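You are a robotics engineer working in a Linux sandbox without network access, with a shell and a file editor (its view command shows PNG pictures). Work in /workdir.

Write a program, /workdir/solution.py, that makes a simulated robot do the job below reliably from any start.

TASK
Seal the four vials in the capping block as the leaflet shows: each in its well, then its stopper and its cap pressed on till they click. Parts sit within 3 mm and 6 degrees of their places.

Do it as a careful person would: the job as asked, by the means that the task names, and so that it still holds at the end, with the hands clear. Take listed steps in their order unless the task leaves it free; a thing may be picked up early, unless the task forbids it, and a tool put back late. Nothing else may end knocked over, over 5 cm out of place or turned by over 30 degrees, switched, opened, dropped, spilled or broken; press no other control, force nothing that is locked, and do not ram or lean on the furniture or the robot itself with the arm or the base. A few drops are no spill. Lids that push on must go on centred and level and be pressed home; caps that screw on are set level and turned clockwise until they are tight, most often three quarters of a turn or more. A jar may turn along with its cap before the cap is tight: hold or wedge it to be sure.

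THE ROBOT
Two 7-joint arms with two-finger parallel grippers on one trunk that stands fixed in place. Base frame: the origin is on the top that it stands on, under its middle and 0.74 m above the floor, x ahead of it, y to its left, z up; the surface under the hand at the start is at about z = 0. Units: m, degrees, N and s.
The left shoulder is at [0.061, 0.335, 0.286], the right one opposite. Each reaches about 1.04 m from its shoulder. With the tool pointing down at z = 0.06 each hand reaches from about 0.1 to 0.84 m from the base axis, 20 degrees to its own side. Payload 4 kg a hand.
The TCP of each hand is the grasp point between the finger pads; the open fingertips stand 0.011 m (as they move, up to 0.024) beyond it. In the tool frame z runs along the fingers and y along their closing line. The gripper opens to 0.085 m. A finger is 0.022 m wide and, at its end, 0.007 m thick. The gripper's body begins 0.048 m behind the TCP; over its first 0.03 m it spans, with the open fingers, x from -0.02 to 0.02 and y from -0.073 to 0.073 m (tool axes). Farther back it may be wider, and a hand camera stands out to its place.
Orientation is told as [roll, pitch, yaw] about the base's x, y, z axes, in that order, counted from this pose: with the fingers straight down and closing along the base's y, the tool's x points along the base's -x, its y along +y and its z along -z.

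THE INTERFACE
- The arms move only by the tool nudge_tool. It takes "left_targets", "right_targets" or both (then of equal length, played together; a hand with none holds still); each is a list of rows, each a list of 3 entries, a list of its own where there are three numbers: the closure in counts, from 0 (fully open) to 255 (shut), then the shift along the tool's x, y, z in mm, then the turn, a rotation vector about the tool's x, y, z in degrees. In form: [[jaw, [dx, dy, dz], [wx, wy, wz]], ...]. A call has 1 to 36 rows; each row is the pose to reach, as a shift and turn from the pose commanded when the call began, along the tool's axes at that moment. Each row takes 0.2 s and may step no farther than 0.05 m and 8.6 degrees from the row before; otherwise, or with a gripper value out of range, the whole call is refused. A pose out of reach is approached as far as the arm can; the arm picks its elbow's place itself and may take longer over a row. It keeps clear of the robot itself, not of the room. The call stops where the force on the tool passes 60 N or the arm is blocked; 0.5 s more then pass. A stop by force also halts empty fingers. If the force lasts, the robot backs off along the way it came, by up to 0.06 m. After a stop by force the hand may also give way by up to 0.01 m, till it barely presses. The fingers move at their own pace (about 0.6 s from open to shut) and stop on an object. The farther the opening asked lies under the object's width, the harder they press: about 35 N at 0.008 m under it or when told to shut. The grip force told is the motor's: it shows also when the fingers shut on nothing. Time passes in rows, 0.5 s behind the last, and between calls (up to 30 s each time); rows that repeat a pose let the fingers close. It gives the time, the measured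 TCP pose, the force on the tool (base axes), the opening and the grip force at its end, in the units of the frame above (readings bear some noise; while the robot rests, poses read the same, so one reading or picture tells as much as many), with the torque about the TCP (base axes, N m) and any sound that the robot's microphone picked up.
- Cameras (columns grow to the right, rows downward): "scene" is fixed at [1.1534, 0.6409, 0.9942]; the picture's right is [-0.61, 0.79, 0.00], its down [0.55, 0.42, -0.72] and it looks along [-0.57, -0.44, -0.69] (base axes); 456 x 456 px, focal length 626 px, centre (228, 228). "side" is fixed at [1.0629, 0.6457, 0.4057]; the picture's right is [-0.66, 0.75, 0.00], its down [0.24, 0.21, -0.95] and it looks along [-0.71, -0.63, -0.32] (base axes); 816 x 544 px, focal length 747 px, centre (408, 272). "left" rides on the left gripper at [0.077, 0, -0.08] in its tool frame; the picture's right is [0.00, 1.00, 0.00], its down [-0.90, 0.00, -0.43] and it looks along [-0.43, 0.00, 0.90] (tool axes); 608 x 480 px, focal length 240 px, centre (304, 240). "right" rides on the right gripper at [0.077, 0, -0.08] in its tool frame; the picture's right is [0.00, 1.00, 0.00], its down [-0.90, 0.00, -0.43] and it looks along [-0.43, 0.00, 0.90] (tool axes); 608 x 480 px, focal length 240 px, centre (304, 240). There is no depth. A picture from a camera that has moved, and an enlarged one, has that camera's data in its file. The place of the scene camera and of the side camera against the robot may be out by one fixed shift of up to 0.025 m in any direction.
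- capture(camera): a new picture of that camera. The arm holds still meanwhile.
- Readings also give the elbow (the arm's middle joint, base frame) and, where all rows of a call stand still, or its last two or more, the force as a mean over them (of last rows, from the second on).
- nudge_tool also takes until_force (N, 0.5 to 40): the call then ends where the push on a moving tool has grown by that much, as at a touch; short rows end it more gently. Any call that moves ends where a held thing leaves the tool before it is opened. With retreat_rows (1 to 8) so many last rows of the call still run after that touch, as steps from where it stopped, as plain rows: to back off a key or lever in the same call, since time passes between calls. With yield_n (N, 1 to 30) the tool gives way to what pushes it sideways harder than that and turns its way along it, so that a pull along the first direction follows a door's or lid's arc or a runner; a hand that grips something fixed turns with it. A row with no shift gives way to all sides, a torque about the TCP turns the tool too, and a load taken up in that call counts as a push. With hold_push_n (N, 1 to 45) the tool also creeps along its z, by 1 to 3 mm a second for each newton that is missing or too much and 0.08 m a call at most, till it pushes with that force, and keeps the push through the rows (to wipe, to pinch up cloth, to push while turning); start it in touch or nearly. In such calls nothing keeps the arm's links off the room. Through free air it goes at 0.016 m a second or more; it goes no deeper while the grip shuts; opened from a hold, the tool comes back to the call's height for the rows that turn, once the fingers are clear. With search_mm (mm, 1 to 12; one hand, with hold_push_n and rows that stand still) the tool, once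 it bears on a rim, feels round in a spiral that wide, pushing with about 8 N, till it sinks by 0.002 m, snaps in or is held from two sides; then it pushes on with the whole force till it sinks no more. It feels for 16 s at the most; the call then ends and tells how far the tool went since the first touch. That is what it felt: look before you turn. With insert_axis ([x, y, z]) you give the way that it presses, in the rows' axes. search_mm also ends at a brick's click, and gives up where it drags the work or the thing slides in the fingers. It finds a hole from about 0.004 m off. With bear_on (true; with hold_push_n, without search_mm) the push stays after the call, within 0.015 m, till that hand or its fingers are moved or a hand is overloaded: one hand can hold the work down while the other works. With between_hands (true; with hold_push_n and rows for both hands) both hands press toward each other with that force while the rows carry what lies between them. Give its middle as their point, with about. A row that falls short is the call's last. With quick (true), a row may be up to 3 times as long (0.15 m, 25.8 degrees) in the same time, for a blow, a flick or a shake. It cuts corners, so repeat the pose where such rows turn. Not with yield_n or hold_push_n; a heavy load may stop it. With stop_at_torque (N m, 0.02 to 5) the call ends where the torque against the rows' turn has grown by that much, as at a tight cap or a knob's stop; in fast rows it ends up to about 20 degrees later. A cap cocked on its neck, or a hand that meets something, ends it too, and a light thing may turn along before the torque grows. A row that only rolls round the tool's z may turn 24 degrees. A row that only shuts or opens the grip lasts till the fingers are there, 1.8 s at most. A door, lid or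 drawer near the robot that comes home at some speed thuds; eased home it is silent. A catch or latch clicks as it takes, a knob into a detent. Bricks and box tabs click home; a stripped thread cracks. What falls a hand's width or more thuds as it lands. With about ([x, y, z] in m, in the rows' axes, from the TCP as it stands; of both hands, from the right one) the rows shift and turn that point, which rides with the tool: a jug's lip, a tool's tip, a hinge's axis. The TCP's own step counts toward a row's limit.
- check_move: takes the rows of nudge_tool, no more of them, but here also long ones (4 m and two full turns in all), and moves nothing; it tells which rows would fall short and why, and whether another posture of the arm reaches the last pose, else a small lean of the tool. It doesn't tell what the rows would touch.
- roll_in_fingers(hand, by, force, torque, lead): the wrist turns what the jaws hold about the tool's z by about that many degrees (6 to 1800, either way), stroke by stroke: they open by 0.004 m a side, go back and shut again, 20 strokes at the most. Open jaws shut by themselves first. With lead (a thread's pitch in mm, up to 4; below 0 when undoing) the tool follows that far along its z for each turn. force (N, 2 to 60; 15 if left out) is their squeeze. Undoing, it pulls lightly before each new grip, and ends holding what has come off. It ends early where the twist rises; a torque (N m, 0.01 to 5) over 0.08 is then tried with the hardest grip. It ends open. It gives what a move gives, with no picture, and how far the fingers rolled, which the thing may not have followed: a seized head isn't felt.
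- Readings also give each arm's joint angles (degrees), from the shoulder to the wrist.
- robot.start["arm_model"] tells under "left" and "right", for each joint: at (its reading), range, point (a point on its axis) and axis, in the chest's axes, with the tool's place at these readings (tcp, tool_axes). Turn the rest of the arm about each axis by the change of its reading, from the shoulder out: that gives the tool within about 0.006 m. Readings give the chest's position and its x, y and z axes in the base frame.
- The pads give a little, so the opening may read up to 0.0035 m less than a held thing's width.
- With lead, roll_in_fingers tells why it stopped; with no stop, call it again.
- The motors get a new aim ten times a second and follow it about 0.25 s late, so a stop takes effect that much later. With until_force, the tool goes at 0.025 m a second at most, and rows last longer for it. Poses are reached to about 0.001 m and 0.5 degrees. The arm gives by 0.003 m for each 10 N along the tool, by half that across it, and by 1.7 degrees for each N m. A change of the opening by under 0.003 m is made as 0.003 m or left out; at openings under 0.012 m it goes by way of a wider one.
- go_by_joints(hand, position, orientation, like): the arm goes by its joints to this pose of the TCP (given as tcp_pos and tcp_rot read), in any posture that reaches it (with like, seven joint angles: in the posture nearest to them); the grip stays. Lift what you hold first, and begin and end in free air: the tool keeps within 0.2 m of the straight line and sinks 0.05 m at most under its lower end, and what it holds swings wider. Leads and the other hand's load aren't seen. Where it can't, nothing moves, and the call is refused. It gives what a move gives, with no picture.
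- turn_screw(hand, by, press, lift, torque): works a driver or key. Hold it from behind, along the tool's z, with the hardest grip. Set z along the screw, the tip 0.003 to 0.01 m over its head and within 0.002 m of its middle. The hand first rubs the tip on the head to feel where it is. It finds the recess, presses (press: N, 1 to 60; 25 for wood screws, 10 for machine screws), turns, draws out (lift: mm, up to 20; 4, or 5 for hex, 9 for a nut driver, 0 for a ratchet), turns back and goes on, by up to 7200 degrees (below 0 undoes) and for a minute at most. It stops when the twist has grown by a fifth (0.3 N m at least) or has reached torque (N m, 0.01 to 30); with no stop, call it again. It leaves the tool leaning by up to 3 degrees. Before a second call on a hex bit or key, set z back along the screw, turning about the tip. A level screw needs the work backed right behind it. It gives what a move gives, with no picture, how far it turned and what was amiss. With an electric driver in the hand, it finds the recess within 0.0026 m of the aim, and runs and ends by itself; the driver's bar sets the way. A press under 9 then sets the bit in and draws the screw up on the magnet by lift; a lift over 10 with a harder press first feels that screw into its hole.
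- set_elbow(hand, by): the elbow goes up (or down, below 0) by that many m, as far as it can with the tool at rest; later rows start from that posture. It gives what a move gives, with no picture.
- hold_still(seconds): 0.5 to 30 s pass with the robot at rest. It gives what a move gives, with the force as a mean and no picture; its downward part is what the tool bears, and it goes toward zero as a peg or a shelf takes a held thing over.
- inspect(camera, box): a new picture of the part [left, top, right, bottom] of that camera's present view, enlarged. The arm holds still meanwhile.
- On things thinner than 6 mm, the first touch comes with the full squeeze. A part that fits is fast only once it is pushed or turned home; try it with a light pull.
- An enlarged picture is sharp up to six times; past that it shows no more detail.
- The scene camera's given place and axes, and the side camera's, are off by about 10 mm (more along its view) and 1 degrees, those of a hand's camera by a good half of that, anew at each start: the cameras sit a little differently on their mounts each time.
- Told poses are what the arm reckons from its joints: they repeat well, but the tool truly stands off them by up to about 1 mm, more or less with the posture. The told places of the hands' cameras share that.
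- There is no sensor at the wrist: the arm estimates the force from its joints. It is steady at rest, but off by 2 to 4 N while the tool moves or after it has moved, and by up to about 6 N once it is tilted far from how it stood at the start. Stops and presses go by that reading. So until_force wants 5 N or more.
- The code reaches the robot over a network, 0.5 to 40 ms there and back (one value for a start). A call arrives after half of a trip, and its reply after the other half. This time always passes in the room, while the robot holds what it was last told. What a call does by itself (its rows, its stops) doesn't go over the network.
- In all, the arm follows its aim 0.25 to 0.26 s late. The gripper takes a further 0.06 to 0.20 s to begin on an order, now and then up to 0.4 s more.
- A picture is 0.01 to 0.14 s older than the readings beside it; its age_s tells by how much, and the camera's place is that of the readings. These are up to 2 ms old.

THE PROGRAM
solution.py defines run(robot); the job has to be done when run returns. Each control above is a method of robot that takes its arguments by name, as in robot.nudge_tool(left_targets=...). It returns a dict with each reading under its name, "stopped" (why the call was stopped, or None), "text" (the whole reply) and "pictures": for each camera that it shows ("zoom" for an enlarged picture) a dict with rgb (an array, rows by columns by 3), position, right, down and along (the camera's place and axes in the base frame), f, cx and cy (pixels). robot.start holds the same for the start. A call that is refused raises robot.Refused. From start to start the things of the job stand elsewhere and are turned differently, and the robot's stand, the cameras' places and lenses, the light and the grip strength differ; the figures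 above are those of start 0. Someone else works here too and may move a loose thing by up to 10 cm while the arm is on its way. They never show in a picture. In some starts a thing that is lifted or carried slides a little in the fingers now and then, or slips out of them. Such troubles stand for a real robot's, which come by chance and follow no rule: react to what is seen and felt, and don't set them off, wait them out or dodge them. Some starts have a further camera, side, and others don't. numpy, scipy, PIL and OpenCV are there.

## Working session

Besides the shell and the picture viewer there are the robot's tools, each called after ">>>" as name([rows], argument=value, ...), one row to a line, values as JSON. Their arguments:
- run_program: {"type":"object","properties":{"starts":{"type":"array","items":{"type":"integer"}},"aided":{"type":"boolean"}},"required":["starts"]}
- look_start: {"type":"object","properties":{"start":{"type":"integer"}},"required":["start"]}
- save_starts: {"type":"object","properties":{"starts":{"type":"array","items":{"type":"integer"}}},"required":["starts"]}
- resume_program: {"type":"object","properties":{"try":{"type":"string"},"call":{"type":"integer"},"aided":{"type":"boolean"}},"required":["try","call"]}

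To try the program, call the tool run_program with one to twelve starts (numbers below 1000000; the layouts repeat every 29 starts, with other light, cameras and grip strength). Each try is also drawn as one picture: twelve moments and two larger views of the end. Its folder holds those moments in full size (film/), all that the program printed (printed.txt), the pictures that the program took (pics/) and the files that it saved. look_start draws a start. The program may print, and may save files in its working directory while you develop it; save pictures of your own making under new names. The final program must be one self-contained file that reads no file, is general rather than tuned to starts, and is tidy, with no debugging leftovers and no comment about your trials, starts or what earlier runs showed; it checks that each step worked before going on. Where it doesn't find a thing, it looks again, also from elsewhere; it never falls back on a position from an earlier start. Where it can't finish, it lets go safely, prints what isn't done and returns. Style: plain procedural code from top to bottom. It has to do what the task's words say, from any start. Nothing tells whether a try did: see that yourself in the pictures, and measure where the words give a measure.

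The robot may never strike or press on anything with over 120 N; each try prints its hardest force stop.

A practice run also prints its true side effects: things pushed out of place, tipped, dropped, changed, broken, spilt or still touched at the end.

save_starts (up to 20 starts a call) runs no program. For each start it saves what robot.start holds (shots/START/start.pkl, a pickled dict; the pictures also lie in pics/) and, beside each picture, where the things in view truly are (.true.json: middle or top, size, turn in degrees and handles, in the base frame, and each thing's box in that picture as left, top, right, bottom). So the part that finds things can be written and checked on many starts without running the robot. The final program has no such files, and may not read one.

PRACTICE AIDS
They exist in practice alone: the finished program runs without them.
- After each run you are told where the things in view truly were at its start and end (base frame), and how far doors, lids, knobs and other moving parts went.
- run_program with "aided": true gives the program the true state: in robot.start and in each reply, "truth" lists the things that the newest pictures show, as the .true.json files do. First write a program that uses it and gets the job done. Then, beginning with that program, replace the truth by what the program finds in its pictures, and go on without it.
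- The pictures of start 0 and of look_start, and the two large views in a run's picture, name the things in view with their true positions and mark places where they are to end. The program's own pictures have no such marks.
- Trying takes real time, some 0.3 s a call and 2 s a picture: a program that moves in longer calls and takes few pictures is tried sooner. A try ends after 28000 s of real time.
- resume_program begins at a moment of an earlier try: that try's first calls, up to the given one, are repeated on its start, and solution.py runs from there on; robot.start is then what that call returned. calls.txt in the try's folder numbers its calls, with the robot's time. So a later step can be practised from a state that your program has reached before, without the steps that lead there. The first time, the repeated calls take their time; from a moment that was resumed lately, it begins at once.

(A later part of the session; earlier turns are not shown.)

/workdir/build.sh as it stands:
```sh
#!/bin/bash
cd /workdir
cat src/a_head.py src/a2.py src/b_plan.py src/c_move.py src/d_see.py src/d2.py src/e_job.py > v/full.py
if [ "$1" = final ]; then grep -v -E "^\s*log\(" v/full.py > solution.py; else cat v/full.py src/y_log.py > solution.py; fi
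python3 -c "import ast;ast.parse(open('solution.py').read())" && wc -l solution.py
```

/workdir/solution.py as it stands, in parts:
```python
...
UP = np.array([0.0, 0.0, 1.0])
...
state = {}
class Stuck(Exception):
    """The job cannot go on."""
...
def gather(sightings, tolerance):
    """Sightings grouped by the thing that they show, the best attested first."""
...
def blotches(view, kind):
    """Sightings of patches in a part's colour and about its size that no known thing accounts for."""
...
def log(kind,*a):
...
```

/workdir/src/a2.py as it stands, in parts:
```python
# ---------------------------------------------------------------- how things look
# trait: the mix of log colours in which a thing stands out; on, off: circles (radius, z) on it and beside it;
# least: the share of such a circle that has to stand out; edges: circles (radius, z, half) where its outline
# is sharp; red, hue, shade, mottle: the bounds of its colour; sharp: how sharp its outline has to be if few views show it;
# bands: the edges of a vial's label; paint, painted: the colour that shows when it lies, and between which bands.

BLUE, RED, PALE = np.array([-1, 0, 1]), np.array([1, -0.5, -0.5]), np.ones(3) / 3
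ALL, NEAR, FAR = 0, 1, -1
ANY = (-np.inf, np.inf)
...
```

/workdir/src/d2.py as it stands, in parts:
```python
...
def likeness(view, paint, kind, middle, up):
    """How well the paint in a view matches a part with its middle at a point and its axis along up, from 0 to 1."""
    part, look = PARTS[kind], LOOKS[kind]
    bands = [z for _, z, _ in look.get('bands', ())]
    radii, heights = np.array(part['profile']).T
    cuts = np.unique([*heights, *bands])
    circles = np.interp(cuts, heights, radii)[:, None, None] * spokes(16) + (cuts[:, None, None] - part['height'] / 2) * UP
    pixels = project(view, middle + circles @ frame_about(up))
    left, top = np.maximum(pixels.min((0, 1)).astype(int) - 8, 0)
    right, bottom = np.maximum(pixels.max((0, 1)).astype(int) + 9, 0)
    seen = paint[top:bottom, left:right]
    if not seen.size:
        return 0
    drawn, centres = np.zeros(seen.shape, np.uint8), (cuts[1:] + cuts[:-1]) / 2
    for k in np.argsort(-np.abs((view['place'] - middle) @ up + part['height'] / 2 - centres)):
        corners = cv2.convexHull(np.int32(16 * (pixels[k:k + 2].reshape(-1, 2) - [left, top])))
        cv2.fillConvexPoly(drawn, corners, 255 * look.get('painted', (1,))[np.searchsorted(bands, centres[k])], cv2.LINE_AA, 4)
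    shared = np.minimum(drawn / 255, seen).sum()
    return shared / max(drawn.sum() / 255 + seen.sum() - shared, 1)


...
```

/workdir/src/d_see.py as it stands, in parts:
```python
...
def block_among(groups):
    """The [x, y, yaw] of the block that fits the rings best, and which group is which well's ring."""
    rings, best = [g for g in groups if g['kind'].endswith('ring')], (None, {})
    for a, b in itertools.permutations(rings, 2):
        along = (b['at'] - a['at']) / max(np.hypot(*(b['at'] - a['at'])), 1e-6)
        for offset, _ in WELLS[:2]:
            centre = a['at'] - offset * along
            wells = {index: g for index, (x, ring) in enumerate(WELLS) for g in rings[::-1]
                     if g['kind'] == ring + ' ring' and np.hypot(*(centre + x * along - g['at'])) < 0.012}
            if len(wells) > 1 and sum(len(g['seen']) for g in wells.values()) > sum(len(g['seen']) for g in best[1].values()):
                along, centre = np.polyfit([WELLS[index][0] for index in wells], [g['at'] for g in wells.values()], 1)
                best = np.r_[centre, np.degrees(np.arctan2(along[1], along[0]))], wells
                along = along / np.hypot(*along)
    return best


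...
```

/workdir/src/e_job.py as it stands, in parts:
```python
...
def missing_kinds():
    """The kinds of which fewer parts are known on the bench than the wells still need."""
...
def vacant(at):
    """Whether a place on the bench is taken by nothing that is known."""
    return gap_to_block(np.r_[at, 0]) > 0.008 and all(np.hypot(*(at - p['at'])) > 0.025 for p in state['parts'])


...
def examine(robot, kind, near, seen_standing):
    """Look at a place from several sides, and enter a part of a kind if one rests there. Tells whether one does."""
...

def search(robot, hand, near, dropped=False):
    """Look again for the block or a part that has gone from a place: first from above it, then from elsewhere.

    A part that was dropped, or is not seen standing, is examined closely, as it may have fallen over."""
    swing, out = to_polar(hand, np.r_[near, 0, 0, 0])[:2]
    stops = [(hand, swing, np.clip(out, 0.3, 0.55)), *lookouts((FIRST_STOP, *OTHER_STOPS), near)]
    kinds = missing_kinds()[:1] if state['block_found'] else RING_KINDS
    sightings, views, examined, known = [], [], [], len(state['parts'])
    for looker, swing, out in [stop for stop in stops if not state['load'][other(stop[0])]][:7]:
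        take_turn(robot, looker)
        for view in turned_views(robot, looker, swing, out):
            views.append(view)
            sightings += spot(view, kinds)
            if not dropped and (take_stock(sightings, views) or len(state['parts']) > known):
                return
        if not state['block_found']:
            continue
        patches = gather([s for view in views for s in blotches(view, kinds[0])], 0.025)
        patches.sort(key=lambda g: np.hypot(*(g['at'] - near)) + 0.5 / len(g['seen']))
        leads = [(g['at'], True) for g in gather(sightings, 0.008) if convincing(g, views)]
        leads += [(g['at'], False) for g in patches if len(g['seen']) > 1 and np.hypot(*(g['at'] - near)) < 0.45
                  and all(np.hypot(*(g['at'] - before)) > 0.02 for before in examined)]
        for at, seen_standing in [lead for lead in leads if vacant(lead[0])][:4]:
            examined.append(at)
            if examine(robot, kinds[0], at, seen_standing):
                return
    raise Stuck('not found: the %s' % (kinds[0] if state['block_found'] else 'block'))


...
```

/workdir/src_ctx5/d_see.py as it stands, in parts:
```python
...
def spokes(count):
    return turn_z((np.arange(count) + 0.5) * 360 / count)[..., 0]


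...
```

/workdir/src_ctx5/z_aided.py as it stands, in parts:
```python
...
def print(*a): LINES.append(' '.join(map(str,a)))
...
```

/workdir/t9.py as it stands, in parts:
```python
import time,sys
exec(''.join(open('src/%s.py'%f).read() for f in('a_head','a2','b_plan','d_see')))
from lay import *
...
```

View /workdir/v/c.png

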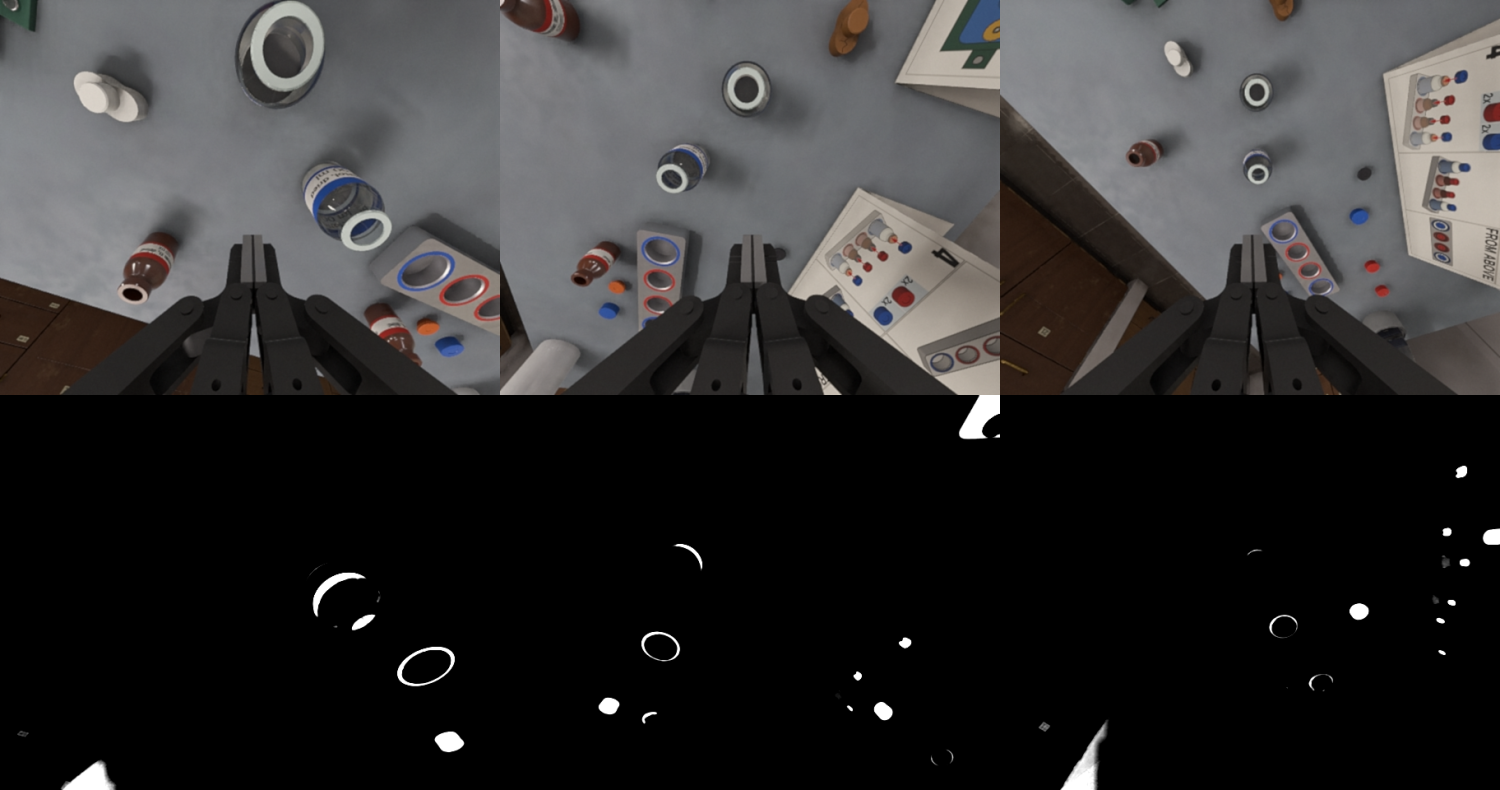

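```bash
cd /workdir && python3 - <<'E'
s=open('src/e_job.py').read()
def rep(a,b):
    global s
    assert s.count(a)==1,(s.count(a),a)
    s=s.replace(a,b)
old=s[s.index("        patches = gather([s for view in views for s in blotches"):s.index("    raise Stuck('not found: the %s' %")]
rep(old,'''        for at, seen_standing in leads(kinds[0], near, sightings, views, examined)[:4]:
            examined.append(at)
            if examine(robot, kinds[0], at, seen_standing):
                return
''')
rep('''def search(robot, hand, near, dropped=False):''','''def leads(kind, near, sightings, views, examined):
    """Places where a lost part may rest, the likeliest first, each with whether it was clearly seen standing."""
    standing = [g for g in gather(sightings, 0.008) if vacant(g['at'])]
    patches = gather([s for view in views for s in blotches(view, kind)], 0.025)
    patches.sort(key=lambda g: np.hypot(*(g['at'] - near)) + 0.5 / len(g['seen']))
    doubtful = [g['at'] for g in standing if len(g['seen']) > 2][:2] + [g['at'] for g in patches if len(g['seen']) > 1]
    return [(g['at'], True) for g in standing if convincing(g, views)] + [
        (at, False) for at in doubtful
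        if vacant(at) and np.hypot(*(at - near)) < 0.45 and all(np.hypot(*(at - before)) > 0.02 for before in examined)]


def search(robot, hand, near, dropped=False):''')
open('src/e_job.py','w').write(s)
E
./build.sh; cat > src/z_hide.py <<'E'

_conv=convincing
def convincing(group, views):
    if state.get('surveyed') is None and group['kind'] in DRILL and any(p['kind']==group['kind'] for p in state['parts']): return False
    return _conv(group, views)
DRILL=('black stopper',)
_survey=survey
def survey(robot):
    _survey(robot); state['surveyed']=True
    log('stock', state['block'], [(p['kind'], p['at']) for p in state['parts']], missing_kinds())
    raise Stuck('drill over')
OTHER_STOPS=OTHER_STOPS[:1]
E
cat src/z_hide.py >> solution.py
```

```text
1651 solution.py
```

>>> run_program(starts=[109,61], aided=true)

```text
start 109: the program ran to its end; ended at 186 s after 154 calls; force stops 0; side effects: none; picture: runs/032_start109/film.png
truly, at the start (base frame, m): vial capping block middle [0.2, -0.025, 0.013], turned -90.0 degrees; large clear vial middle [0.348, 0.201, 0.044], turned -126.0 degrees; small amber vial middle [0.246, 0.22, 0.035], turned -127.0 degrees; small amber vial middle [0.289, 0.12, 0.035], turned 59.0 degrees; large clear vial middle [0.067, 0.216, 0.044], turned 8.0 degrees; orange vial stopper middle [0.258, -0.258, 0.006], turned -138.0 degrees; blue vial cap middle [0.363, -0.224, 0.007], turned 51.0 degrees; black vial stopper middle [0.12, -0.008, 0.006], turned 47.0 degrees; red vial cap middle [0.318, -0.056, 0.007], turned 121.0 degrees; black vial stopper middle [0.273, -0.13, 0.006], turned -1.0 degrees; red vial cap middle [0.005, -0.1, 0.007], turned -116.0 degrees; orange vial stopper middle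 [0.086, 0.112, 0.006], turned -175.0 degrees; blue vial cap middle [0.194, -0.373, 0.007], turned -166.0 degrees; vial sealing leaflet middle [0.545, -0.074, 0.133], turned -98.0 degrees
truly, at the end (base frame, m): vial capping block middle [0.2, -0.025, 0.013], turned -90.0 degrees; large clear vial middle [0.348, 0.201, 0.044], turned -126.0 degrees; small amber vial middle [0.246, 0.22, 0.035], turned -127.0 degrees; small amber vial middle [0.289, 0.12, 0.035], turned 59.0 degrees; large clear vial middle [0.067, 0.216, 0.044], turned 8.0 degrees; orange vial stopper middle [0.258, -0.258, 0.006], turned -138.0 degrees; blue vial cap middle [0.363, -0.224, 0.007], turned 51.0 degrees; black vial stopper middle [0.12, -0.008, 0.006], turned 47.0 degrees; red vial cap middle [0.318, -0.056, 0.007], turned 121.0 degrees; black vial stopper middle [0.273, -0.13, 0.006], turned -1.0 degrees; red vial cap middle [0.005, -0.1, 0.007], turned -116.0 degrees; orange vial stopper middle [0.086, 0.112, 0.006], turned -175.0 degrees; blue vial cap middle [0.194, -0.373, 0.007], turned -166.0 degrees; syrup pump leaflet middle [0.549, 0.595, 0.133], turned -90.0 degrees; brass pump nut middle [0.37, 0.635, 0.007], turned 180.0 degrees; brass pump nut middle [0.37, 0.575, 0.007], turned 180.0 degrees
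Stopped: drill over
Not done in well 1: vial, stopper, cap
Not done in well 2: vial, stopper, cap
Not done in well 3: vial, stopper, cap
Not done in well 4: vial, stopper, cap

start 61: the program ran to its end; ended at 167 s after 150 calls; force stops 0; side effects: none; picture: runs/032_start61/film.png
truly, at the start (base frame, m): vial capping block middle [0.336, 0.13, 0.013], turned -179.0 degrees; large clear vial middle [0.584, 0.083, 0.044], turned 140.0 degrees; small amber vial middle [0.537, -0.022, 0.035], turned -61.0 degrees; small amber vial middle [0.621, 0.229, 0.035], turned -45.0 degrees; large clear vial middle [0.733, -0.041, 0.044], turned -15.0 degrees; orange vial stopper middle [0.156, 0.031, 0.006], turned 41.0 degrees; blue vial cap middle [0.433, -0.023, 0.007], turned 156.0 degrees; black vial stopper middle [0.374, 0.048, 0.006], turned 27.0 degrees; red vial cap middle [0.227, 0.262, 0.007], turned -64.0 degrees; black vial stopper middle [0.231, -0.081, 0.006], turned -172.0 degrees; red vial cap middle [0.055, 0.215, 0.007], turned 38.0 degrees; orange vial stopper middle [0.533, 0.255, 0.006], turned 7.0 degrees; blue vial cap middle [0.311, 0.015, 0.007], turned 102.0 degrees; vial sealing leaflet middle [0.419, -0.245, 0.133], turned -169.0 degrees; cracked brown pump rotor middle [0.815, -0.07, 0.018], turned -180.0 degrees
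truly, at the end (base frame, m): vial capping block middle [0.336, 0.13, 0.013], turned -179.0 degrees; large clear vial middle [0.584, 0.083, 0.044], turned 140.0 degrees; small amber vial middle [0.537, -0.022, 0.035], turned -61.0 degrees; small amber vial middle [0.621, 0.229, 0.035], turned -45.0 degrees; large clear vial middle [0.733, -0.041, 0.044], turned -15.0 degrees; orange vial stopper middle [0.156, 0.031, 0.006], turned 41.0 degrees; blue vial cap middle [0.433, -0.023, 0.007], turned 156.0 degrees; black vial stopper middle [0.374, 0.048, 0.006], turned 27.0 degrees; red vial cap middle [0.227, 0.262, 0.007], turned -64.0 degrees; black vial stopper middle [0.231, -0.081, 0.006], turned -172.0 degrees; red vial cap middle [0.055, 0.215, 0.007], turned 38.0 degrees; orange vial stopper middle [0.533, 0.255, 0.006], turned 7.0 degrees; blue vial cap middle [0.311, 0.015, 0.007], turned 102.0 degrees
Stopped: drill over
Not done in well 1: vial, stopper, cap
Not done in well 2: vial, stopper, cap
Not done in well 3: vial, stopper, cap
Not done in well 4: vial, stopper, cap
```

```bash
cd /workdir && cp -r src src_ctx7 && ./build.sh final && awk 'length>120{print FILENAME": "FNR": "length}' solution.py; python3 -m pyflakes solution.py 2>&1 | head; python3 -m pycodestyle --max-line-length=120 solution.py 2>&1 | head -5; python3 - <<'E'
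import ast,re
src=open('/workdir/solution.py').read(); t=ast.parse(src)
names=[n.name for n in t.body if isinstance(n,(ast.FunctionDef,ast.ClassDef))]+[x.id for n in t.body if isinstance(n,ast.Assign) for tg in n.targets for x in ast.walk(tg) if isinstance(x,ast.Name)]
for n in names:
    if len(re.findall(r'\b'+n+r'\b',src))<2: print('unused',n)
for f in [n for n in ast.walk(t) if isinstance(n,ast.FunctionDef)]:
    st={x.id for x in ast.walk(f) if isinstance(x,ast.Name) and isinstance(x.ctx,ast.Store)}|{a.arg for a in f.args.args}
    ld={x.id for x in ast.walk(f) if isinstance(x,ast.Name) and isinstance(x.ctx,ast.Load)}
    if st-ld-{'_'}: print(f.name,st-ld-{'_'})
for m in re.finditer(r'\n(\n*)# -{20,}',src): print(len(m[1]),end=' ')
print(re.findall(r'\n\n\n\n',src))
E
grep -n "log" solution.py | cut -c1-100
```

```text
1585 solution.py
solution.py: 65: 123
solution.py: 956: 126
solution.py: 1066: 123
solution.py: 1076: 127
python3.13: No module named pyflakes
python3.13: No module named pycodestyle
unused run
1 1 2 1 2 2 2 1 3 2 2 2 2 2 ['\n\n\n\n']
63:# trait: the mix of log colours in which a thing stands out; on, off: circles (radius, z) on it a
789:def log_colours(rgb):
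790:    """The log colours of a picture, freed of its cast and exposure: most of what is bright in i
796:    return np.log(rgb * np.clip(115 / (np.median(level) + 1), 0.8, 2) / cast + 12)
802:    return dict(hand=hand, colours=log_colours(picture['rgb']), place=place + axes @ CAMERA_PLAC
834:    """The log colours that are seen at points in the room."""
1050:    patches = cv2.morphologyEx(np.uint8(paint_of(view, kind) > 0.5), cv2.MORPH_CLOSE, np.ones((
```

```bash
cd /workdir && python3 - <<'E'
def edit(f,pairs):
    s=open('src/'+f).read()
    for a,b in pairs:
        assert s.count(a)==1,(f,s.count(a),a)
        s=s.replace(a,b)
    open('src/'+f,'w').write(s)
s=open('src/a2.py').read()
old=s[s.index('# trait: the mix'):s.index('\nBLUE, RED, PALE')]
edit('a2.py',[(old,'''# trait: the mix of log colours in which a thing stands out; on, off: circles (radius, z) on it and beside it;
# least: the share of such a circle that has to stand out; edges: circles (radius, z, half) where its outline is;
# sharp: how sharp that has to be if few views show it; red, hue, shade, mottle: the bounds of its colour;
# bands: the edges of a vial's label; paint, painted: the colour that shows when it lies, and between which bands.
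''')])
edit('d_see.py',[('''            if len(wells) > 1 and sum(len(g['seen']) for g in wells.values()) > sum(len(g['seen']) for g in best[1].values()):
''','''            votes, most = (sum(len(g['seen']) for g in chosen.values()) for chosen in (wells, best[1]))
            if len(wells) > 1 and votes > most:
''')])
edit('d2.py',[('''    circles = np.interp(cuts, heights, radii)[:, None, None] * spokes(16) + (cuts[:, None, None] - part['height'] / 2) * UP
''','''    circles = (np.interp(cuts, heights, radii)[:, None, None] * spokes(16)
               + (cuts[:, None, None] - part['height'] / 2) * UP)
'''),('''        cv2.fillConvexPoly(drawn, corners, 255 * look.get('painted', (1,))[np.searchsorted(bands, centres[k])], cv2.LINE_AA, 4)
''','''        painted = look.get('painted', (1,))[np.searchsorted(bands, centres[k])]
        cv2.fillConvexPoly(drawn, corners, 255 * painted, cv2.LINE_AA, 4)
''')])
for f in ('a_head','a2','b_plan','c_move','d_see','d2','e_job'):
    s=open('src/%s.py'%f).read().strip('\n')+'\n'
    open('src/%s.py'%f,'w').write(s if f=='a_head' else '\n\n'+s)
E
./build.sh final; awk 'length>120{print FILENAME": "FNR": "length}' solution.py; grep -c "" solution.py; grep -n -i -E "trial|start [0-9]|earlier run|truth|debug|open\(" solution.py; cp solution.py final_v1.py
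```

```text
1589 solution.py
1589
```

>>> run_program(starts=[116,119,120,121,123,125,133,134,135,138,139,143])

```text
start 116: the program ran to its end; ended at 373 s after 358 calls; force stops 0; side effects: none; picture: runs/033_start116/film.png
truly, at the start (base frame, m): vial capping block middle [0.375, 0.1, 0.013], turned -180.0 degrees; large clear vial middle [0.501, -0.038, 0.044], turned 48.0 degrees; small amber vial middle [0.576, 0.259, 0.035], turned 58.0 degrees; small amber vial middle [0.699, 0.227, 0.035], turned 179.0 degrees; large clear vial middle [0.713, -0.037, 0.044], turned -5.0 degrees; orange vial stopper middle [0.517, 0.18, 0.006], turned 51.0 degrees; blue vial cap middle [0.27, -0.052, 0.007], turned -53.0 degrees; black vial stopper middle [0.134, -0.035, 0.006], turned 95.0 degrees; red vial cap middle [0.27, 0.203, 0.007], turned 113.0 degrees; black vial stopper middle [0.073, 0.067, 0.006], turned -173.0 degrees; red vial cap middle [0.184, 0.105, 0.007], turned 78.0 degrees; orange vial stopper middle [0.012, -0.083, 0.006], turned 58.0 degrees; blue vial cap middle [0.406, 0.195, 0.007], turned -58.0 degrees; vial sealing leaflet middle [0.39, -0.241, 0.133], turned -174.0 degrees
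truly, at the end (base frame, m): vial capping block middle [0.375, 0.1, 0.013], turned 180.0 degrees; large clear vial middle [0.477, 0.1, 0.05], turned 60.0 degrees; small amber vial middle [0.341, 0.1, 0.041], turned 28.0 degrees; small amber vial middle [0.41, 0.1, 0.041], turned 148.0 degrees; large clear vial middle [0.273, 0.1, 0.05], turned 25.0 degrees; orange vial stopper middle [0.477, 0.1, 0.092], turned 43.0 degrees; blue vial cap middle [0.273, 0.1, 0.094], turned -46.0 degrees; black vial stopper middle [0.41, 0.1, 0.074], turned 142.0 degrees; red vial cap middle [0.41, 0.1, 0.076], turned 97.0 degrees; black vial stopper middle [0.341, 0.1, 0.074], turned 165.0 degrees; red vial cap middle [0.341, 0.1, 0.076], turned 63.0 degrees; orange vial stopper middle [0.273, 0.1, 0.092], turned 108.0 degrees; blue vial cap middle [0.477, 0.099, 0.096], turned -65.0 degrees
All four vials are sealed.

start 119: the program ran to its end; ended at 448 s after 388 calls; force stops 0; side effects: none; picture: runs/033_start119/film.png
truly, at the start (base frame, m): vial capping block middle [0.336, 0.13, 0.013], turned -179.0 degrees; large clear vial middle [0.584, 0.083, 0.044], turned 140.0 degrees; small amber vial middle [0.537, -0.022, 0.035], turned -61.0 degrees; small amber vial middle [0.621, 0.229, 0.035], turned -45.0 degrees; large clear vial middle [0.733, -0.041, 0.044], turned -15.0 degrees; orange vial stopper middle [0.156, 0.031, 0.006], turned 41.0 degrees; blue vial cap middle [0.433, -0.023, 0.007], turned 156.0 degrees; black vial stopper middle [0.374, 0.048, 0.006], turned 27.0 degrees; red vial cap middle [0.227, 0.262, 0.007], turned -64.0 degrees; black vial stopper middle [0.231, -0.081, 0.006], turned -172.0 degrees; red vial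 cap middle [0.055, 0.215, 0.007], turned 38.0 degrees; orange vial stopper middle [0.533, 0.255, 0.006], turned 7.0 degrees; blue vial cap middle [0.311, 0.015, 0.007], turned 102.0 degrees; vial sealing leaflet middle [0.419, -0.245, 0.133], turned -169.0 degrees
truly, at the end (base frame, m): vial capping block middle [0.336, 0.13, 0.013], turned -179.0 degrees; large clear vial middle [0.438, 0.131, 0.05], turned 140.0 degrees; small amber vial middle [0.37, 0.131, 0.041], turned -61.0 degrees; small amber vial middle [0.302, 0.13, 0.041], turned -76.0 degrees; large clear vial middle [0.234, 0.129, 0.05], turned 38.0 degrees; orange vial stopper middle [0.438, 0.131, 0.092], turned 17.0 degrees; blue vial cap middle [0.438, 0.131, 0.094], turned 169.0 degrees; black vial stopper middle [0.302, 0.13, 0.074], turned 19.0 degrees; red vial cap middle [0.37, 0.131, 0.076], turned -86.0 degrees; black vial stopper middle [0.37, 0.131, 0.074], turned -173.0 degrees; red vial cap middle [0.302, 0.13, 0.076], turned 15.0 degrees; orange vial stopper middle [0.234, 0.129, 0.092], turned -31.0 degrees; blue vial cap middle [0.234, 0.129, 0.094], turned 102.0 degrees
All four vials are sealed.

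start 120: the program ran to its end; ended at 505 s after 422 calls; force stops 0; side effects: none; picture: runs/033_start120/film.png
truly, at the start (base frame, m): vial capping block middle [0.002, -0.565, 0.013], turned 85.0 degrees; large clear vial middle [0.277, -0.334, 0.044], turned 9.0 degrees; small amber vial middle [0.297, -0.238, 0.035], turned 26.0 degrees; small amber vial middle [0.188, -0.391, 0.035], turned -116.0 degrees; large clear vial middle [-0.021, -0.229, 0.044], turned 164.0 degrees; orange vial stopper middle [0.152, -0.516, 0.006], turned -125.0 degrees; blue vial cap middle [0.117, -0.64, 0.007], turned -58.0 degrees; black vial stopper middle [0.153, -0.26, 0.006], turned -47.0 degrees; red vial cap middle [0.19, -0.726, 0.007], turned -81.0 degrees; black vial stopper middle [0.243, -0.489, 0.006], turned 124.0 degrees; red vial cap middle [0.237, -0.596, 0.007], turned 38.0 degrees; orange vial stopper middle [0.409, -0.756, 0.006], turned -147.0 degrees; blue vial cap middle [0.358, -0.479, 0.007], turned 26.0 degrees; syrup pump leaflet middle [0.549, 0.195, 0.133], turned -90.0 degrees; cracked brown pump rotor middle [0.37, 0.015, 0.018], turned -90.0 degrees; white pump rotor middle [0.37, 0.105, 0.018], turned -90.0 degrees
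truly, at the end (base frame, m): vial capping block middle [0.002, -0.565, 0.013], turned 85.0 degrees; large clear vial middle [-0.008, -0.667, 0.05], turned -89.0 degrees; small amber vial middle [-0.001, -0.599, 0.041], turned -94.0 degrees; small amber vial middle [0.005, -0.532, 0.041], turned 176.0 degrees; large clear vial middle [0.012, -0.464, 0.05], turned -76.0 degrees; orange vial stopper middle [0.012, -0.464, 0.092], turned -171.0 degrees; blue vial cap middle [0.012, -0.464, 0.094], turned -88.0 degrees; black vial stopper middle [0.005, -0.532, 0.074], turned 150.0 degrees; red vial cap middle [-0.001, -0.599, 0.076], turned -110.0 degrees; black vial stopper middle [-0.001, -0.599, 0.074], turned 65.0 degrees; red vial cap middle [0.005, -0.532, 0.076], turned -7.0 degrees; orange vial stopper middle [-0.008, -0.667, 0.092], turned 161.0 degrees; blue vial cap middle [-0.008, -0.667, 0.094], turned -49.0 degrees
All four vials are sealed.

start 121: the program ran to its end; ended at 469 s after 413 calls; force stops 0; side effects: none; picture: runs/033_start121/film.png
truly, at the start (base frame, m): vial capping block middle [0.183, 0.025, 0.013], turned -99.0 degrees; large clear vial middle [0.251, 0.254, 0.044], turned -60.0 degrees; small amber vial middle [0.362, 0.341, 0.035], turned -68.0 degrees; small amber vial middle [0.163, 0.375, 0.035], turned -79.0 degrees; large clear vial middle [0.416, 0.264, 0.044], turned 99.0 degrees; orange vial stopper middle [0.309, -0.067, 0.006], turned -164.0 degrees; blue vial cap middle [0.17, -0.247, 0.007], turned -95.0 degrees; black vial stopper middle [0.278, 0.005, 0.006], turned -46.0 degrees; red vial cap middle [0.326, -0.286, 0.007], turned -106.0 degrees; black vial stopper middle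 [0.398, 0.006, 0.006], turned -165.0 degrees; red vial cap middle [0.267, -0.159, 0.007], turned -4.0 degrees; orange vial stopper middle [0.348, 0.113, 0.006], turned 79.0 degrees; blue vial cap middle [0.178, -0.392, 0.007], turned -79.0 degrees; vial sealing leaflet middle [0.55, -0.058, 0.133], turned -86.0 degrees
truly, at the end (base frame, m): vial capping block middle [0.183, 0.025, 0.013], turned -99.0 degrees; large clear vial middle [0.199, 0.126, 0.05], turned -60.0 degrees; small amber vial middle [0.178, -0.008, 0.041], turned -143.0 degrees; small amber vial middle [0.189, 0.059, 0.041], turned -88.0 degrees; large clear vial middle [0.168, -0.076, 0.05], turned 32.0 degrees; orange vial stopper middle [0.168, -0.076, 0.092], turned -143.0 degrees; blue vial cap middle [0.168, -0.076, 0.094], turned -86.0 degrees; black vial stopper middle [0.178, -0.008, 0.074], turned -31.0 degrees; red vial cap middle [0.178, -0.008, 0.076], turned -107.0 degrees; black vial stopper middle [0.189, 0.059, 0.074], turned -135.0 degrees; red vial cap middle [0.189, 0.059, 0.076], turned -3.0 degrees; orange vial stopper middle [0.199, 0.126, 0.092], turned 95.0 degrees; blue vial cap middle [0.199, 0.126, 0.094], turned -109.0 degrees; syrup pump leaflet middle [0.549, 0.645, 0.133], turned -90.0 degrees; brass pump nut middle [0.37, 0.625, 0.007], turned 180.0 degrees; white pump rotor middle [0.37, 0.555, 0.018], turned -90.0 degrees
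All four vials are sealed.

start 123: the program ran to its end; ended at 455 s after 382 calls; force stops 0; side effects: none; picture: runs/033_start123/film.png
truly, at the start (base frame, m): vial capping block middle [0.169, 0.001, 0.013], turned -94.0 degrees; large clear vial middle [0.274, 0.12, 0.044], turned -105.0 degrees; small amber vial middle [0.326, 0.033, 0.035], turned 114.0 degrees; small amber vial middle [0.038, 0.236, 0.035], turned 27.0 degrees; large clear vial middle [0.309, 0.226, 0.044], turned 57.0 degrees; orange vial stopper middle [0.341, -0.124, 0.006], turned -158.0 degrees; blue vial cap middle [0.317, -0.334, 0.007], turned -7.0 degrees; black vial stopper middle [0.192, 0.198, 0.006], turned 40.0 degrees; red vial cap middle [0.07, -0.206, 0.007], turned 134.0 degrees; black vial stopper middle [0.287, -0.075, 0.006], turned 24.0 degrees; red vial cap middle [0.266, -0.21, 0.007], turned 115.0 degrees; orange vial stopper middle [0.195, -0.18, 0.006], turned 31.0 degrees; blue vial cap middle [0.29, -0.271, 0.007], turned -102.0 degrees; vial sealing leaflet middle [0.557, 0.034, 0.133], turned -87.0 degrees
truly, at the end (base frame, m): vial capping block middle [0.169, 0.001, 0.013], turned -94.0 degrees; large clear vial middle [0.162, -0.101, 0.05], turned -135.0 degrees; small amber vial middle [0.171, 0.036, 0.041], turned 138.0 degrees; small amber vial middle [0.166, -0.033, 0.041], turned -152.0 degrees; large clear vial middle [0.176, 0.102, 0.05], turned 57.0 degrees; orange vial stopper middle [0.162, -0.101, 0.092], turned -175.0 degrees; blue vial cap middle [0.162, -0.101, 0.094], turned -14.0 degrees; black vial stopper middle [0.171, 0.036, 0.074], turned 41.0 degrees; red vial cap middle [0.171, 0.036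, 0.076], turned 157.0 degrees; black vial stopper middle [0.166, -0.033, 0.074], turned 8.0 degrees; red vial cap middle [0.166, -0.033, 0.076], turned 107.0 degrees; orange vial stopper middle [0.176, 0.102, 0.092], turned 46.0 degrees; blue vial cap middle [0.176, 0.102, 0.094], turned -94.0 degrees; syrup pump leaflet middle [0.549, 0.595, 0.133], turned -90.0 degrees; brass pump nut middle [0.37, 0.635, 0.007], turned 180.0 degrees; brass pump nut middle [0.37, 0.575, 0.007], turned 180.0 degrees
All four vials are sealed.

start 125: the program ran to its end; ended at 447 s after 390 calls; force stops 0; side effects: none; picture: runs/033_start125/film.png
truly, at the start (base frame, m): vial capping block middle [0.189, 0.075, 0.013], turned -98.0 degrees; large clear vial middle [0.161, 0.286, 0.044], turned 64.0 degrees; small amber vial middle [0.15, 0.432, 0.035], turned -62.0 degrees; small amber vial middle [0.346, 0.419, 0.035], turned -55.0 degrees; large clear vial middle [0.304, 0.274, 0.044], turned 154.0 degrees; orange vial stopper middle [0.288, 0.191, 0.006], turned -73.0 degrees; blue vial cap middle [0.336, -0.104, 0.007], turned -82.0 degrees; black vial stopper middle [0.358, 0.187, 0.006], turned -34.0 degrees; red vial cap middle [0.071, 0.054, 0.007], turned -110.0 degrees; black vial stopper middle [0.128, -0.128, 0.006], turned 75.0 degrees; red vial cap middle [0.356, 0.059, 0.007], turned 166.0 degrees; orange vial stopper middle [0.243, -0.105, 0.006], turned 23.0 degrees; blue vial cap middle [0.154, -0.247, 0.007], turned 75.0 degrees; vial sealing leaflet middle [0.543, 0.084, 0.133], turned -97.0 degrees; cracked brown pump rotor middle [0.37, 0.515, 0.018], turned -90.0 degrees
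truly, at the end (base frame, m): vial capping block middle [0.189, 0.075, 0.013], turned -98.0 degrees; large clear vial middle [0.176, -0.026, 0.05], turned 87.0 degrees; small amber vial middle [0.194, 0.11, 0.041], turned -130.0 degrees; small amber vial middle [0.185, 0.042, 0.041], turned -137.0 degrees; large clear vial middle [0.203, 0.176, 0.05], turned 162.0 degrees; orange vial stopper middle [0.203, 0.176, 0.092], turned -65.0 degrees; blue vial cap middle [0.176, -0.026, 0.094], turned -100.0 degrees; black vial stopper middle [0.194, 0.11, 0.074], turned -19.0 degrees; red vial cap middle [0.194, 0.11, 0.076], turned -118.0 degrees; black vial stopper middle [0.185, 0.042, 0.074], turned 90.0 degrees; red vial cap middle [0.185, 0.042, 0.076], turned 143.0 degrees; orange vial stopper middle [0.176, -0.026, 0.092], turned 39.0 degrees; blue vial cap middle [0.203, 0.176, 0.094], turned 55.0 degrees; syrup pump leaflet middle [0.549, 0.695, 0.133], turned -90.0 degrees; white pump rotor middle [0.37, 0.605, 0.018], turned -90.0 degrees; brass pump nut middle [0.37, 0.675, 0.007], turned 180.0 degrees
All four vials are sealed.

start 133: the program ran to its end; ended at 418 s after 378 calls; force stops 0; side effects: none; picture: runs/033_start133/film.png
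truly, at the start (base frame, m): vial capping block middle [0.397, 0.083, 0.013], turned -175.0 degrees; large clear vial middle [0.438, 0.254, 0.044], turned 95.0 degrees; small amber vial middle [0.571, -0.014, 0.035], turned 137.0 degrees; small amber vial middle [0.603, 0.172, 0.035], turned -173.0 degrees; large clear vial middle [0.773, 0.018, 0.044], turned -14.0 degrees; orange vial stopper middle [0.379, -0.047, 0.006], turned 118.0 degrees; blue vial cap middle [0.434, 0.184, 0.007], turned -95.0 degrees; black vial stopper middle [0.648, 0.099, 0.006], turned 142.0 degrees; red vial cap middle [0.322, 0.304, 0.007], turned 55.0 degrees; black vial stopper middle [0.155, 0.15, 0.006], turned -28.0 degrees; red vial cap middle [0.25, -0.018, 0.007], turned -90.0 degrees; orange vial stopper middle [0.453, -0.088, 0.006], turned -159.0 degrees; blue vial cap middle [0.095, 0.023, 0.007], turned -40.0 degrees; vial sealing leaflet middle [0.478, -0.24, 0.133], turned -179.0 degrees
truly, at the end (base frame, m): vial capping block middle [0.397, 0.083, 0.013], turned -175.0 degrees; large clear vial middle [0.499, 0.092, 0.05], turned 80.0 degrees; small amber vial middle [0.363, 0.08, 0.041], turned 130.0 degrees; small amber vial middle [0.431, 0.086, 0.041], turned 167.0 degrees; large clear vial middle [0.295, 0.074, 0.05], turned -29.0 degrees; orange vial stopper middle [0.295, 0.074, 0.092], turned 118.0 degrees; blue vial cap middle [0.499, 0.092, 0.094], turned -103.0 degrees; black vial stopper middle [0.431, 0.086, 0.074], turned 128.0 degrees; red vial cap middle [0.431, 0.086, 0.076], turned 33.0 degrees; black vial stopper middle [0.363, 0.08, 0.074], turned -49.0 degrees; red vial cap middle [0.363, 0.08, 0.076], turned -77.0 degrees; orange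 vial stopper middle [0.499, 0.092, 0.092], turned -153.0 degrees; blue vial cap middle [0.295, 0.074, 0.094], turned -40.0 degrees
All four vials are sealed.

start 134: the program ran to its end; ended at 409 s after 366 calls; force stops 0; side effects: none; picture: runs/033_start134/film.png
truly, at the start (base frame, m): vial capping block middle [0.209, 0.03, 0.013], turned -90.0 degrees; large clear vial middle [0.226, 0.285, 0.044], turned 169.0 degrees; small amber vial middle [0.028, 0.166, 0.035], turned 95.0 degrees; small amber vial middle [0.264, 0.364, 0.035], turned 27.0 degrees; large clear vial middle [0.321, 0.132, 0.044], turned -160.0 degrees; orange vial stopper middle [0.287, 0.035, 0.006], turned 84.0 degrees; blue vial cap middle [0.309, -0.18, 0.007], turned -45.0 degrees; black vial stopper middle [0.308, -0.034, 0.006], turned -128.0 degrees; red vial cap middle [0.097, 0.125, 0.007], turned 88.0 degrees; black vial stopper middle [0.339, 0.352, 0.006], turned 148.0 degrees; red vial cap middle [0.069, 0.06, 0.007], turned -5.0 degrees; orange vial stopper middle [0.355, 0.061, 0.006], turned 83.0 degrees; blue vial cap middle [0.015, -0.138, 0.007], turned -15.0 degrees; cracked brown pump rotor middle [0.37, 0.515, 0.018], turned -90.0 degrees; syrup pump leaflet middle [0.549, 0.695, 0.133], turned -90.0 degrees; white pump rotor middle [0.37, 0.605, 0.018], turned -90.0 degrees
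truly, at the end (base frame, m): vial capping block middle [0.209, 0.03, 0.013], turned -90.0 degrees; large clear vial middle [0.208, 0.133, 0.05], turned 170.0 degrees; small amber vial middle [0.209, 0.064, 0.041], turned 72.0 degrees; small amber vial middle [0.209, -0.003, 0.041], turned -15.0 degrees; large clear vial middle [0.209, -0.072, 0.05], turned 170.0 degrees; orange vial stopper middle [0.209, -0.072, 0.092], turned 84.0 degrees; blue vial cap middle [0.208, 0.133, 0.094], turned -7.0 degrees; black vial stopper middle [0.209, 0.064, 0.074], turned -104.0 degrees; red vial cap middle [0.209, 0.064, 0.076], turned 53.0 degrees; black vial stopper middle [0.209, -0.003, 0.074], turned 154.0 degrees; red vial cap middle [0.209, -0.003, 0.076], turned -27.0 degrees; orange vial stopper middle [0.208, 0.133, 0.092], turned 106.0 degrees; blue vial cap middle [0.209, -0.072, 0.094], turned 8.0 degrees; syrup pump leaflet middle [0.549, 0.695, 0.133], turned -90.0 degrees; white pump rotor middle [0.37, 0.605, 0.018], turned -90.0 degrees; brass pump nut middle [0.37, 0.675, 0.007], turned 180.0 degrees
All four vials are sealed.

start 135: the program ran to its end; ended at 414 s after 365 calls; force stops 0; side effects: none; picture: runs/033_start135/film.png
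truly, at the start (base frame, m): vial capping block middle [0.206, 0.043, 0.013], turned -92.0 degrees; large clear vial middle [0.194, 0.421, 0.044], turned -127.0 degrees; small amber vial middle [0.342, 0.173, 0.035], turned -23.0 degrees; small amber vial middle [0.231, 0.327, 0.035], turned 21.0 degrees; large clear vial middle [0.32, 0.333, 0.044], turned 81.0 degrees; orange vial stopper middle [0.078, 0.018, 0.006], turned 172.0 degrees; blue vial cap middle [0.336, 0.081, 0.007], turned 30.0 degrees; black vial stopper middle [0.35, -0.082, 0.006], turned -16.0 degrees; red vial cap middle [0.32, -0.154, 0.007], turned 142.0 degrees; black vial stopper middle [0.199, 0.237, 0.006], turned -78.0 degrees; red vial cap middle [0.047, -0.228, 0.007], turned -73.0 degrees; orange vial stopper middle [0.065, 0.171, 0.006], turned -126.0 degrees; blue vial cap middle [0.108, -0.164, 0.007], turned 56.0 degrees; cracked brown pump rotor middle [0.37, 0.515, 0.018], turned -90.0 degrees; vial sealing leaflet middle [0.529, 0.054, 0.133], turned -91.0 degrees; white pump rotor middle [0.37, 0.605, 0.018], turned -90.0 degrees
truly, at the end (base frame, m): vial capping block middle [0.206, 0.043, 0.013], turned -92.0 degrees; large clear vial middle [0.203, -0.059, 0.05], turned -104.0 degrees; small amber vial middle [0.207, 0.078, 0.041], turned -15.0 degrees; small amber vial middle [0.205, 0.009, 0.041], turned 14.0 degrees; large clear vial middle [0.21, 0.145, 0.05], turned 89.0 degrees; orange vial stopper middle [0.203, -0.059, 0.092], turned -150.0 degrees; blue vial cap middle [0.21, 0.145, 0.094], turned 45.0 degrees; black vial stopper middle [0.207, 0.078, 0.074], turned 13.0 degrees; red vial cap middle [0.207, 0.078, 0.076], turned 180.0 degrees; black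 vial stopper middle [0.205, 0.009, 0.074], turned -85.0 degrees; red vial cap middle [0.205, 0.009, 0.076], turned -36.0 degrees; orange vial stopper middle [0.21, 0.145, 0.092], turned -141.0 degrees; blue vial cap middle [0.203, -0.059, 0.094], turned 71.0 degrees; syrup pump leaflet middle [0.549, 0.695, 0.133], turned -90.0 degrees; white pump rotor middle [0.37, 0.605, 0.018], turned -90.0 degrees; brass pump nut middle [0.37, 0.675, 0.007], turned 180.0 degrees
All four vials are sealed.

start 138: the program ran to its end; ended at 387 s after 363 calls; force stops 0; side effects: none; picture: runs/033_start138/film.png
truly, at the start (base frame, m): vial capping block middle [0.2, -0.025, 0.013], turned -90.0 degrees; large clear vial middle [0.348, 0.201, 0.044], turned -126.0 degrees; small amber vial middle [0.246, 0.22, 0.035], turned -127.0 degrees; small amber vial middle [0.289, 0.12, 0.035], turned 59.0 degrees; large clear vial middle [0.067, 0.216, 0.044], turned 8.0 degrees; orange vial stopper middle [0.258, -0.258, 0.006], turned -138.0 degrees; blue vial cap middle [0.363, -0.224, 0.007], turned 51.0 degrees; black vial stopper middle [0.12, -0.008, 0.006], turned 47.0 degrees; red vial cap middle [0.318, -0.056, 0.007], turned 121.0 degrees; black vial stopper middle [0.273, -0.13, 0.006], turned -1.0 degrees; red vial cap middle [0.005, -0.1, 0.007], turned -116.0 degrees; orange vial stopper middle [0.086, 0.112, 0.006], turned -175.0 degrees; blue vial cap middle [0.194, -0.373, 0.007], turned -166.0 degrees; vial sealing leaflet middle [0.545, -0.074, 0.133], turned -98.0 degrees
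truly, at the end (base frame, m): vial capping block middle [0.2, -0.025, 0.013], turned -90.0 degrees; large clear vial middle [0.2, 0.076, 0.05], turned -118.0 degrees; small amber vial middle [0.2, -0.06, 0.041], turned -135.0 degrees; small amber vial middle [0.2, 0.008, 0.041], turned 58.0 degrees; large clear vial middle [0.2, -0.128, 0.05], turned -142.0 degrees; orange vial stopper middle [0.2, -0.128, 0.092], turned -139.0 degrees; blue vial cap middle [0.2, -0.128, 0.094], turned 36.0 degrees; black vial stopper middle [0.2, 0.008, 0.074], turned 33.0 degrees; red vial cap middle [0.2, -0.06, 0.076], turned 106.0 degrees; black vial stopper middle [0.2, -0.06, 0.074], turned -1.0 degrees; red vial cap middle [0.2, 0.008, 0.076], turned -86.0 degrees; orange vial stopper middle [0.2, 0.076, 0.092], turned 170.0 degrees; blue vial cap middle [0.2, 0.076, 0.094], turned 179.0 degrees; syrup pump leaflet middle [0.549, 0.595, 0.133], turned -90.0 degrees; brass pump nut middle [0.37, 0.635, 0.007], turned 180.0 degrees; brass pump nut middle [0.37, 0.575, 0.007], turned 180.0 degrees
All four vials are sealed.

start 139: the program ran to its end; ended at 408 s after 378 calls; force stops 0; side effects: none; picture: runs/033_start139/film.png
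truly, at the start (base frame, m): vial capping block middle [0.205, -0.006, 0.013], turned -97.0 degrees; large clear vial middle [0.295, 0.198, 0.044], turned 139.0 degrees; small amber vial middle [0.072, 0.23, 0.035], turned 121.0 degrees; small amber vial middle [0.344, 0.03, 0.035], turned 17.0 degrees; large clear vial middle [0.087, 0.096, 0.044], turned -139.0 degrees; orange vial stopper middle [0.083, -0.112, 0.006], turned 125.0 degrees; blue vial cap middle [0.286, -0.409, 0.007], turned 59.0 degrees; black vial stopper middle [0.304, -0.187, 0.006], turned 93.0 degrees; red vial cap middle [0.385, -0.045, 0.007], turned -174.0 degrees; black vial stopper middle [0.332, -0.239, 0.006], turned 144.0 degrees; red vial cap middle [0.097, -0.031, 0.007], turned 106.0 degrees; orange vial stopper middle [0.322, -0.12, 0.006], turned 16.0 degrees; blue vial cap middle [0.121, -0.235, 0.007], turned -63.0 degrees; vial sealing leaflet middle [0.554, 0.006, 0.133], turned -82.0 degrees
truly, at the end (base frame, m): vial capping block middle [0.205, -0.006, 0.013], turned -97.0 degrees; large clear vial middle [0.218, 0.096, 0.05], turned 139.0 degrees; small amber vial middle [0.202, -0.04, 0.041], turned -36.0 degrees; small amber vial middle [0.21, 0.028, 0.041], turned 32.0 degrees; large clear vial middle [0.193, -0.107, 0.05], turned -162.0 degrees; blue vial cap middle [0.193, -0.107, 0.094], turned 67.0 degrees; black vial stopper middle [0.202, -0.04, 0.074], turned 85.0 degrees; red vial cap middle [0.202, -0.04, 0.076], turned 163.0 degrees; black vial stopper middle [0.21, 0.028, 0.074], turned -163.0 degrees; red vial cap middle [0.21, 0.028, 0.076], turned 144.0 degrees; orange vial stopper middle [0.218, 0.096, 0.092], turned 48.0 degrees; blue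 vial cap middle [0.218, 0.096, 0.094], turned -70.0 degrees; syrup pump leaflet middle [0.549, 0.595, 0.133], turned -90.0 degrees; brass pump nut middle [0.37, 0.635, 0.007], turned 180.0 degrees; white pump rotor middle [0.37, 0.505, 0.018], turned -90.0 degrees
All four vials are sealed.

start 143: the program ran to its end; ended at 389 s after 366 calls; force stops 0; side effects: none; picture: runs/033_start143/film.png
truly, at the start (base frame, m): vial capping block middle [0.375, 0.1, 0.013], turned -180.0 degrees; large clear vial middle [0.575, 0.077, 0.044], turned -9.0 degrees; small amber vial middle [0.611, -0.056, 0.035], turned 128.0 degrees; small amber vial middle [0.598, 0.293, 0.035], turned 135.0 degrees; large clear vial middle [0.739, 0.054, 0.044], turned -130.0 degrees; orange vial stopper middle [0.192, 0.048, 0.006], turned -32.0 degrees; blue vial cap middle [0.45, -0.048, 0.007], turned -85.0 degrees; black vial stopper middle [0.306, 0.024, 0.006], turned 157.0 degrees; red vial cap middle [0.176, -0.046, 0.007], turned 48.0 degrees; black vial stopper middle [0.461, 0.245, 0.006], turned 155.0 degrees; red vial cap middle [0.321, 0.185, 0.007], turned 63.0 degrees; orange vial stopper middle [0.041, 0.098, 0.006], turned -56.0 degrees; blue vial cap middle [0.422, 0.173, 0.007], turned 7.0 degrees; vial sealing leaflet middle [0.443, -0.251, 0.133], turned -172.0 degrees
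truly, at the end (base frame, m): vial capping block middle [0.375, 0.1, 0.013], turned -180.0 degrees; large clear vial middle [0.478, 0.1, 0.05], turned -10.0 degrees; small amber vial middle [0.409, 0.1, 0.041], turned 128.0 degrees; small amber vial middle [0.341, 0.1, 0.041], turned 98.0 degrees; large clear vial middle [0.274, 0.1, 0.05], turned -123.0 degrees; orange vial stopper middle [0.478, 0.1, 0.092], turned 4.0 degrees; blue vial cap middle [0.478, 0.1, 0.094], turned -78.0 degrees; black vial stopper middle [0.341, 0.1, 0.074], turned 160.0 degrees; red vial cap middle [0.341, 0.1, 0.076], turned 33.0 degrees; black vial stopper middle [0.409, 0.1, 0.074], turned 132.0 degrees; red vial cap middle [0.409, 0.1, 0.076], turned 49.0 degrees; orange vial stopper middle [0.274, 0.1, 0.092], turned -86.0 degrees; blue vial cap middle [0.274, 0.1, 0.094], turned 15.0 degrees
All four vials are sealed.
```

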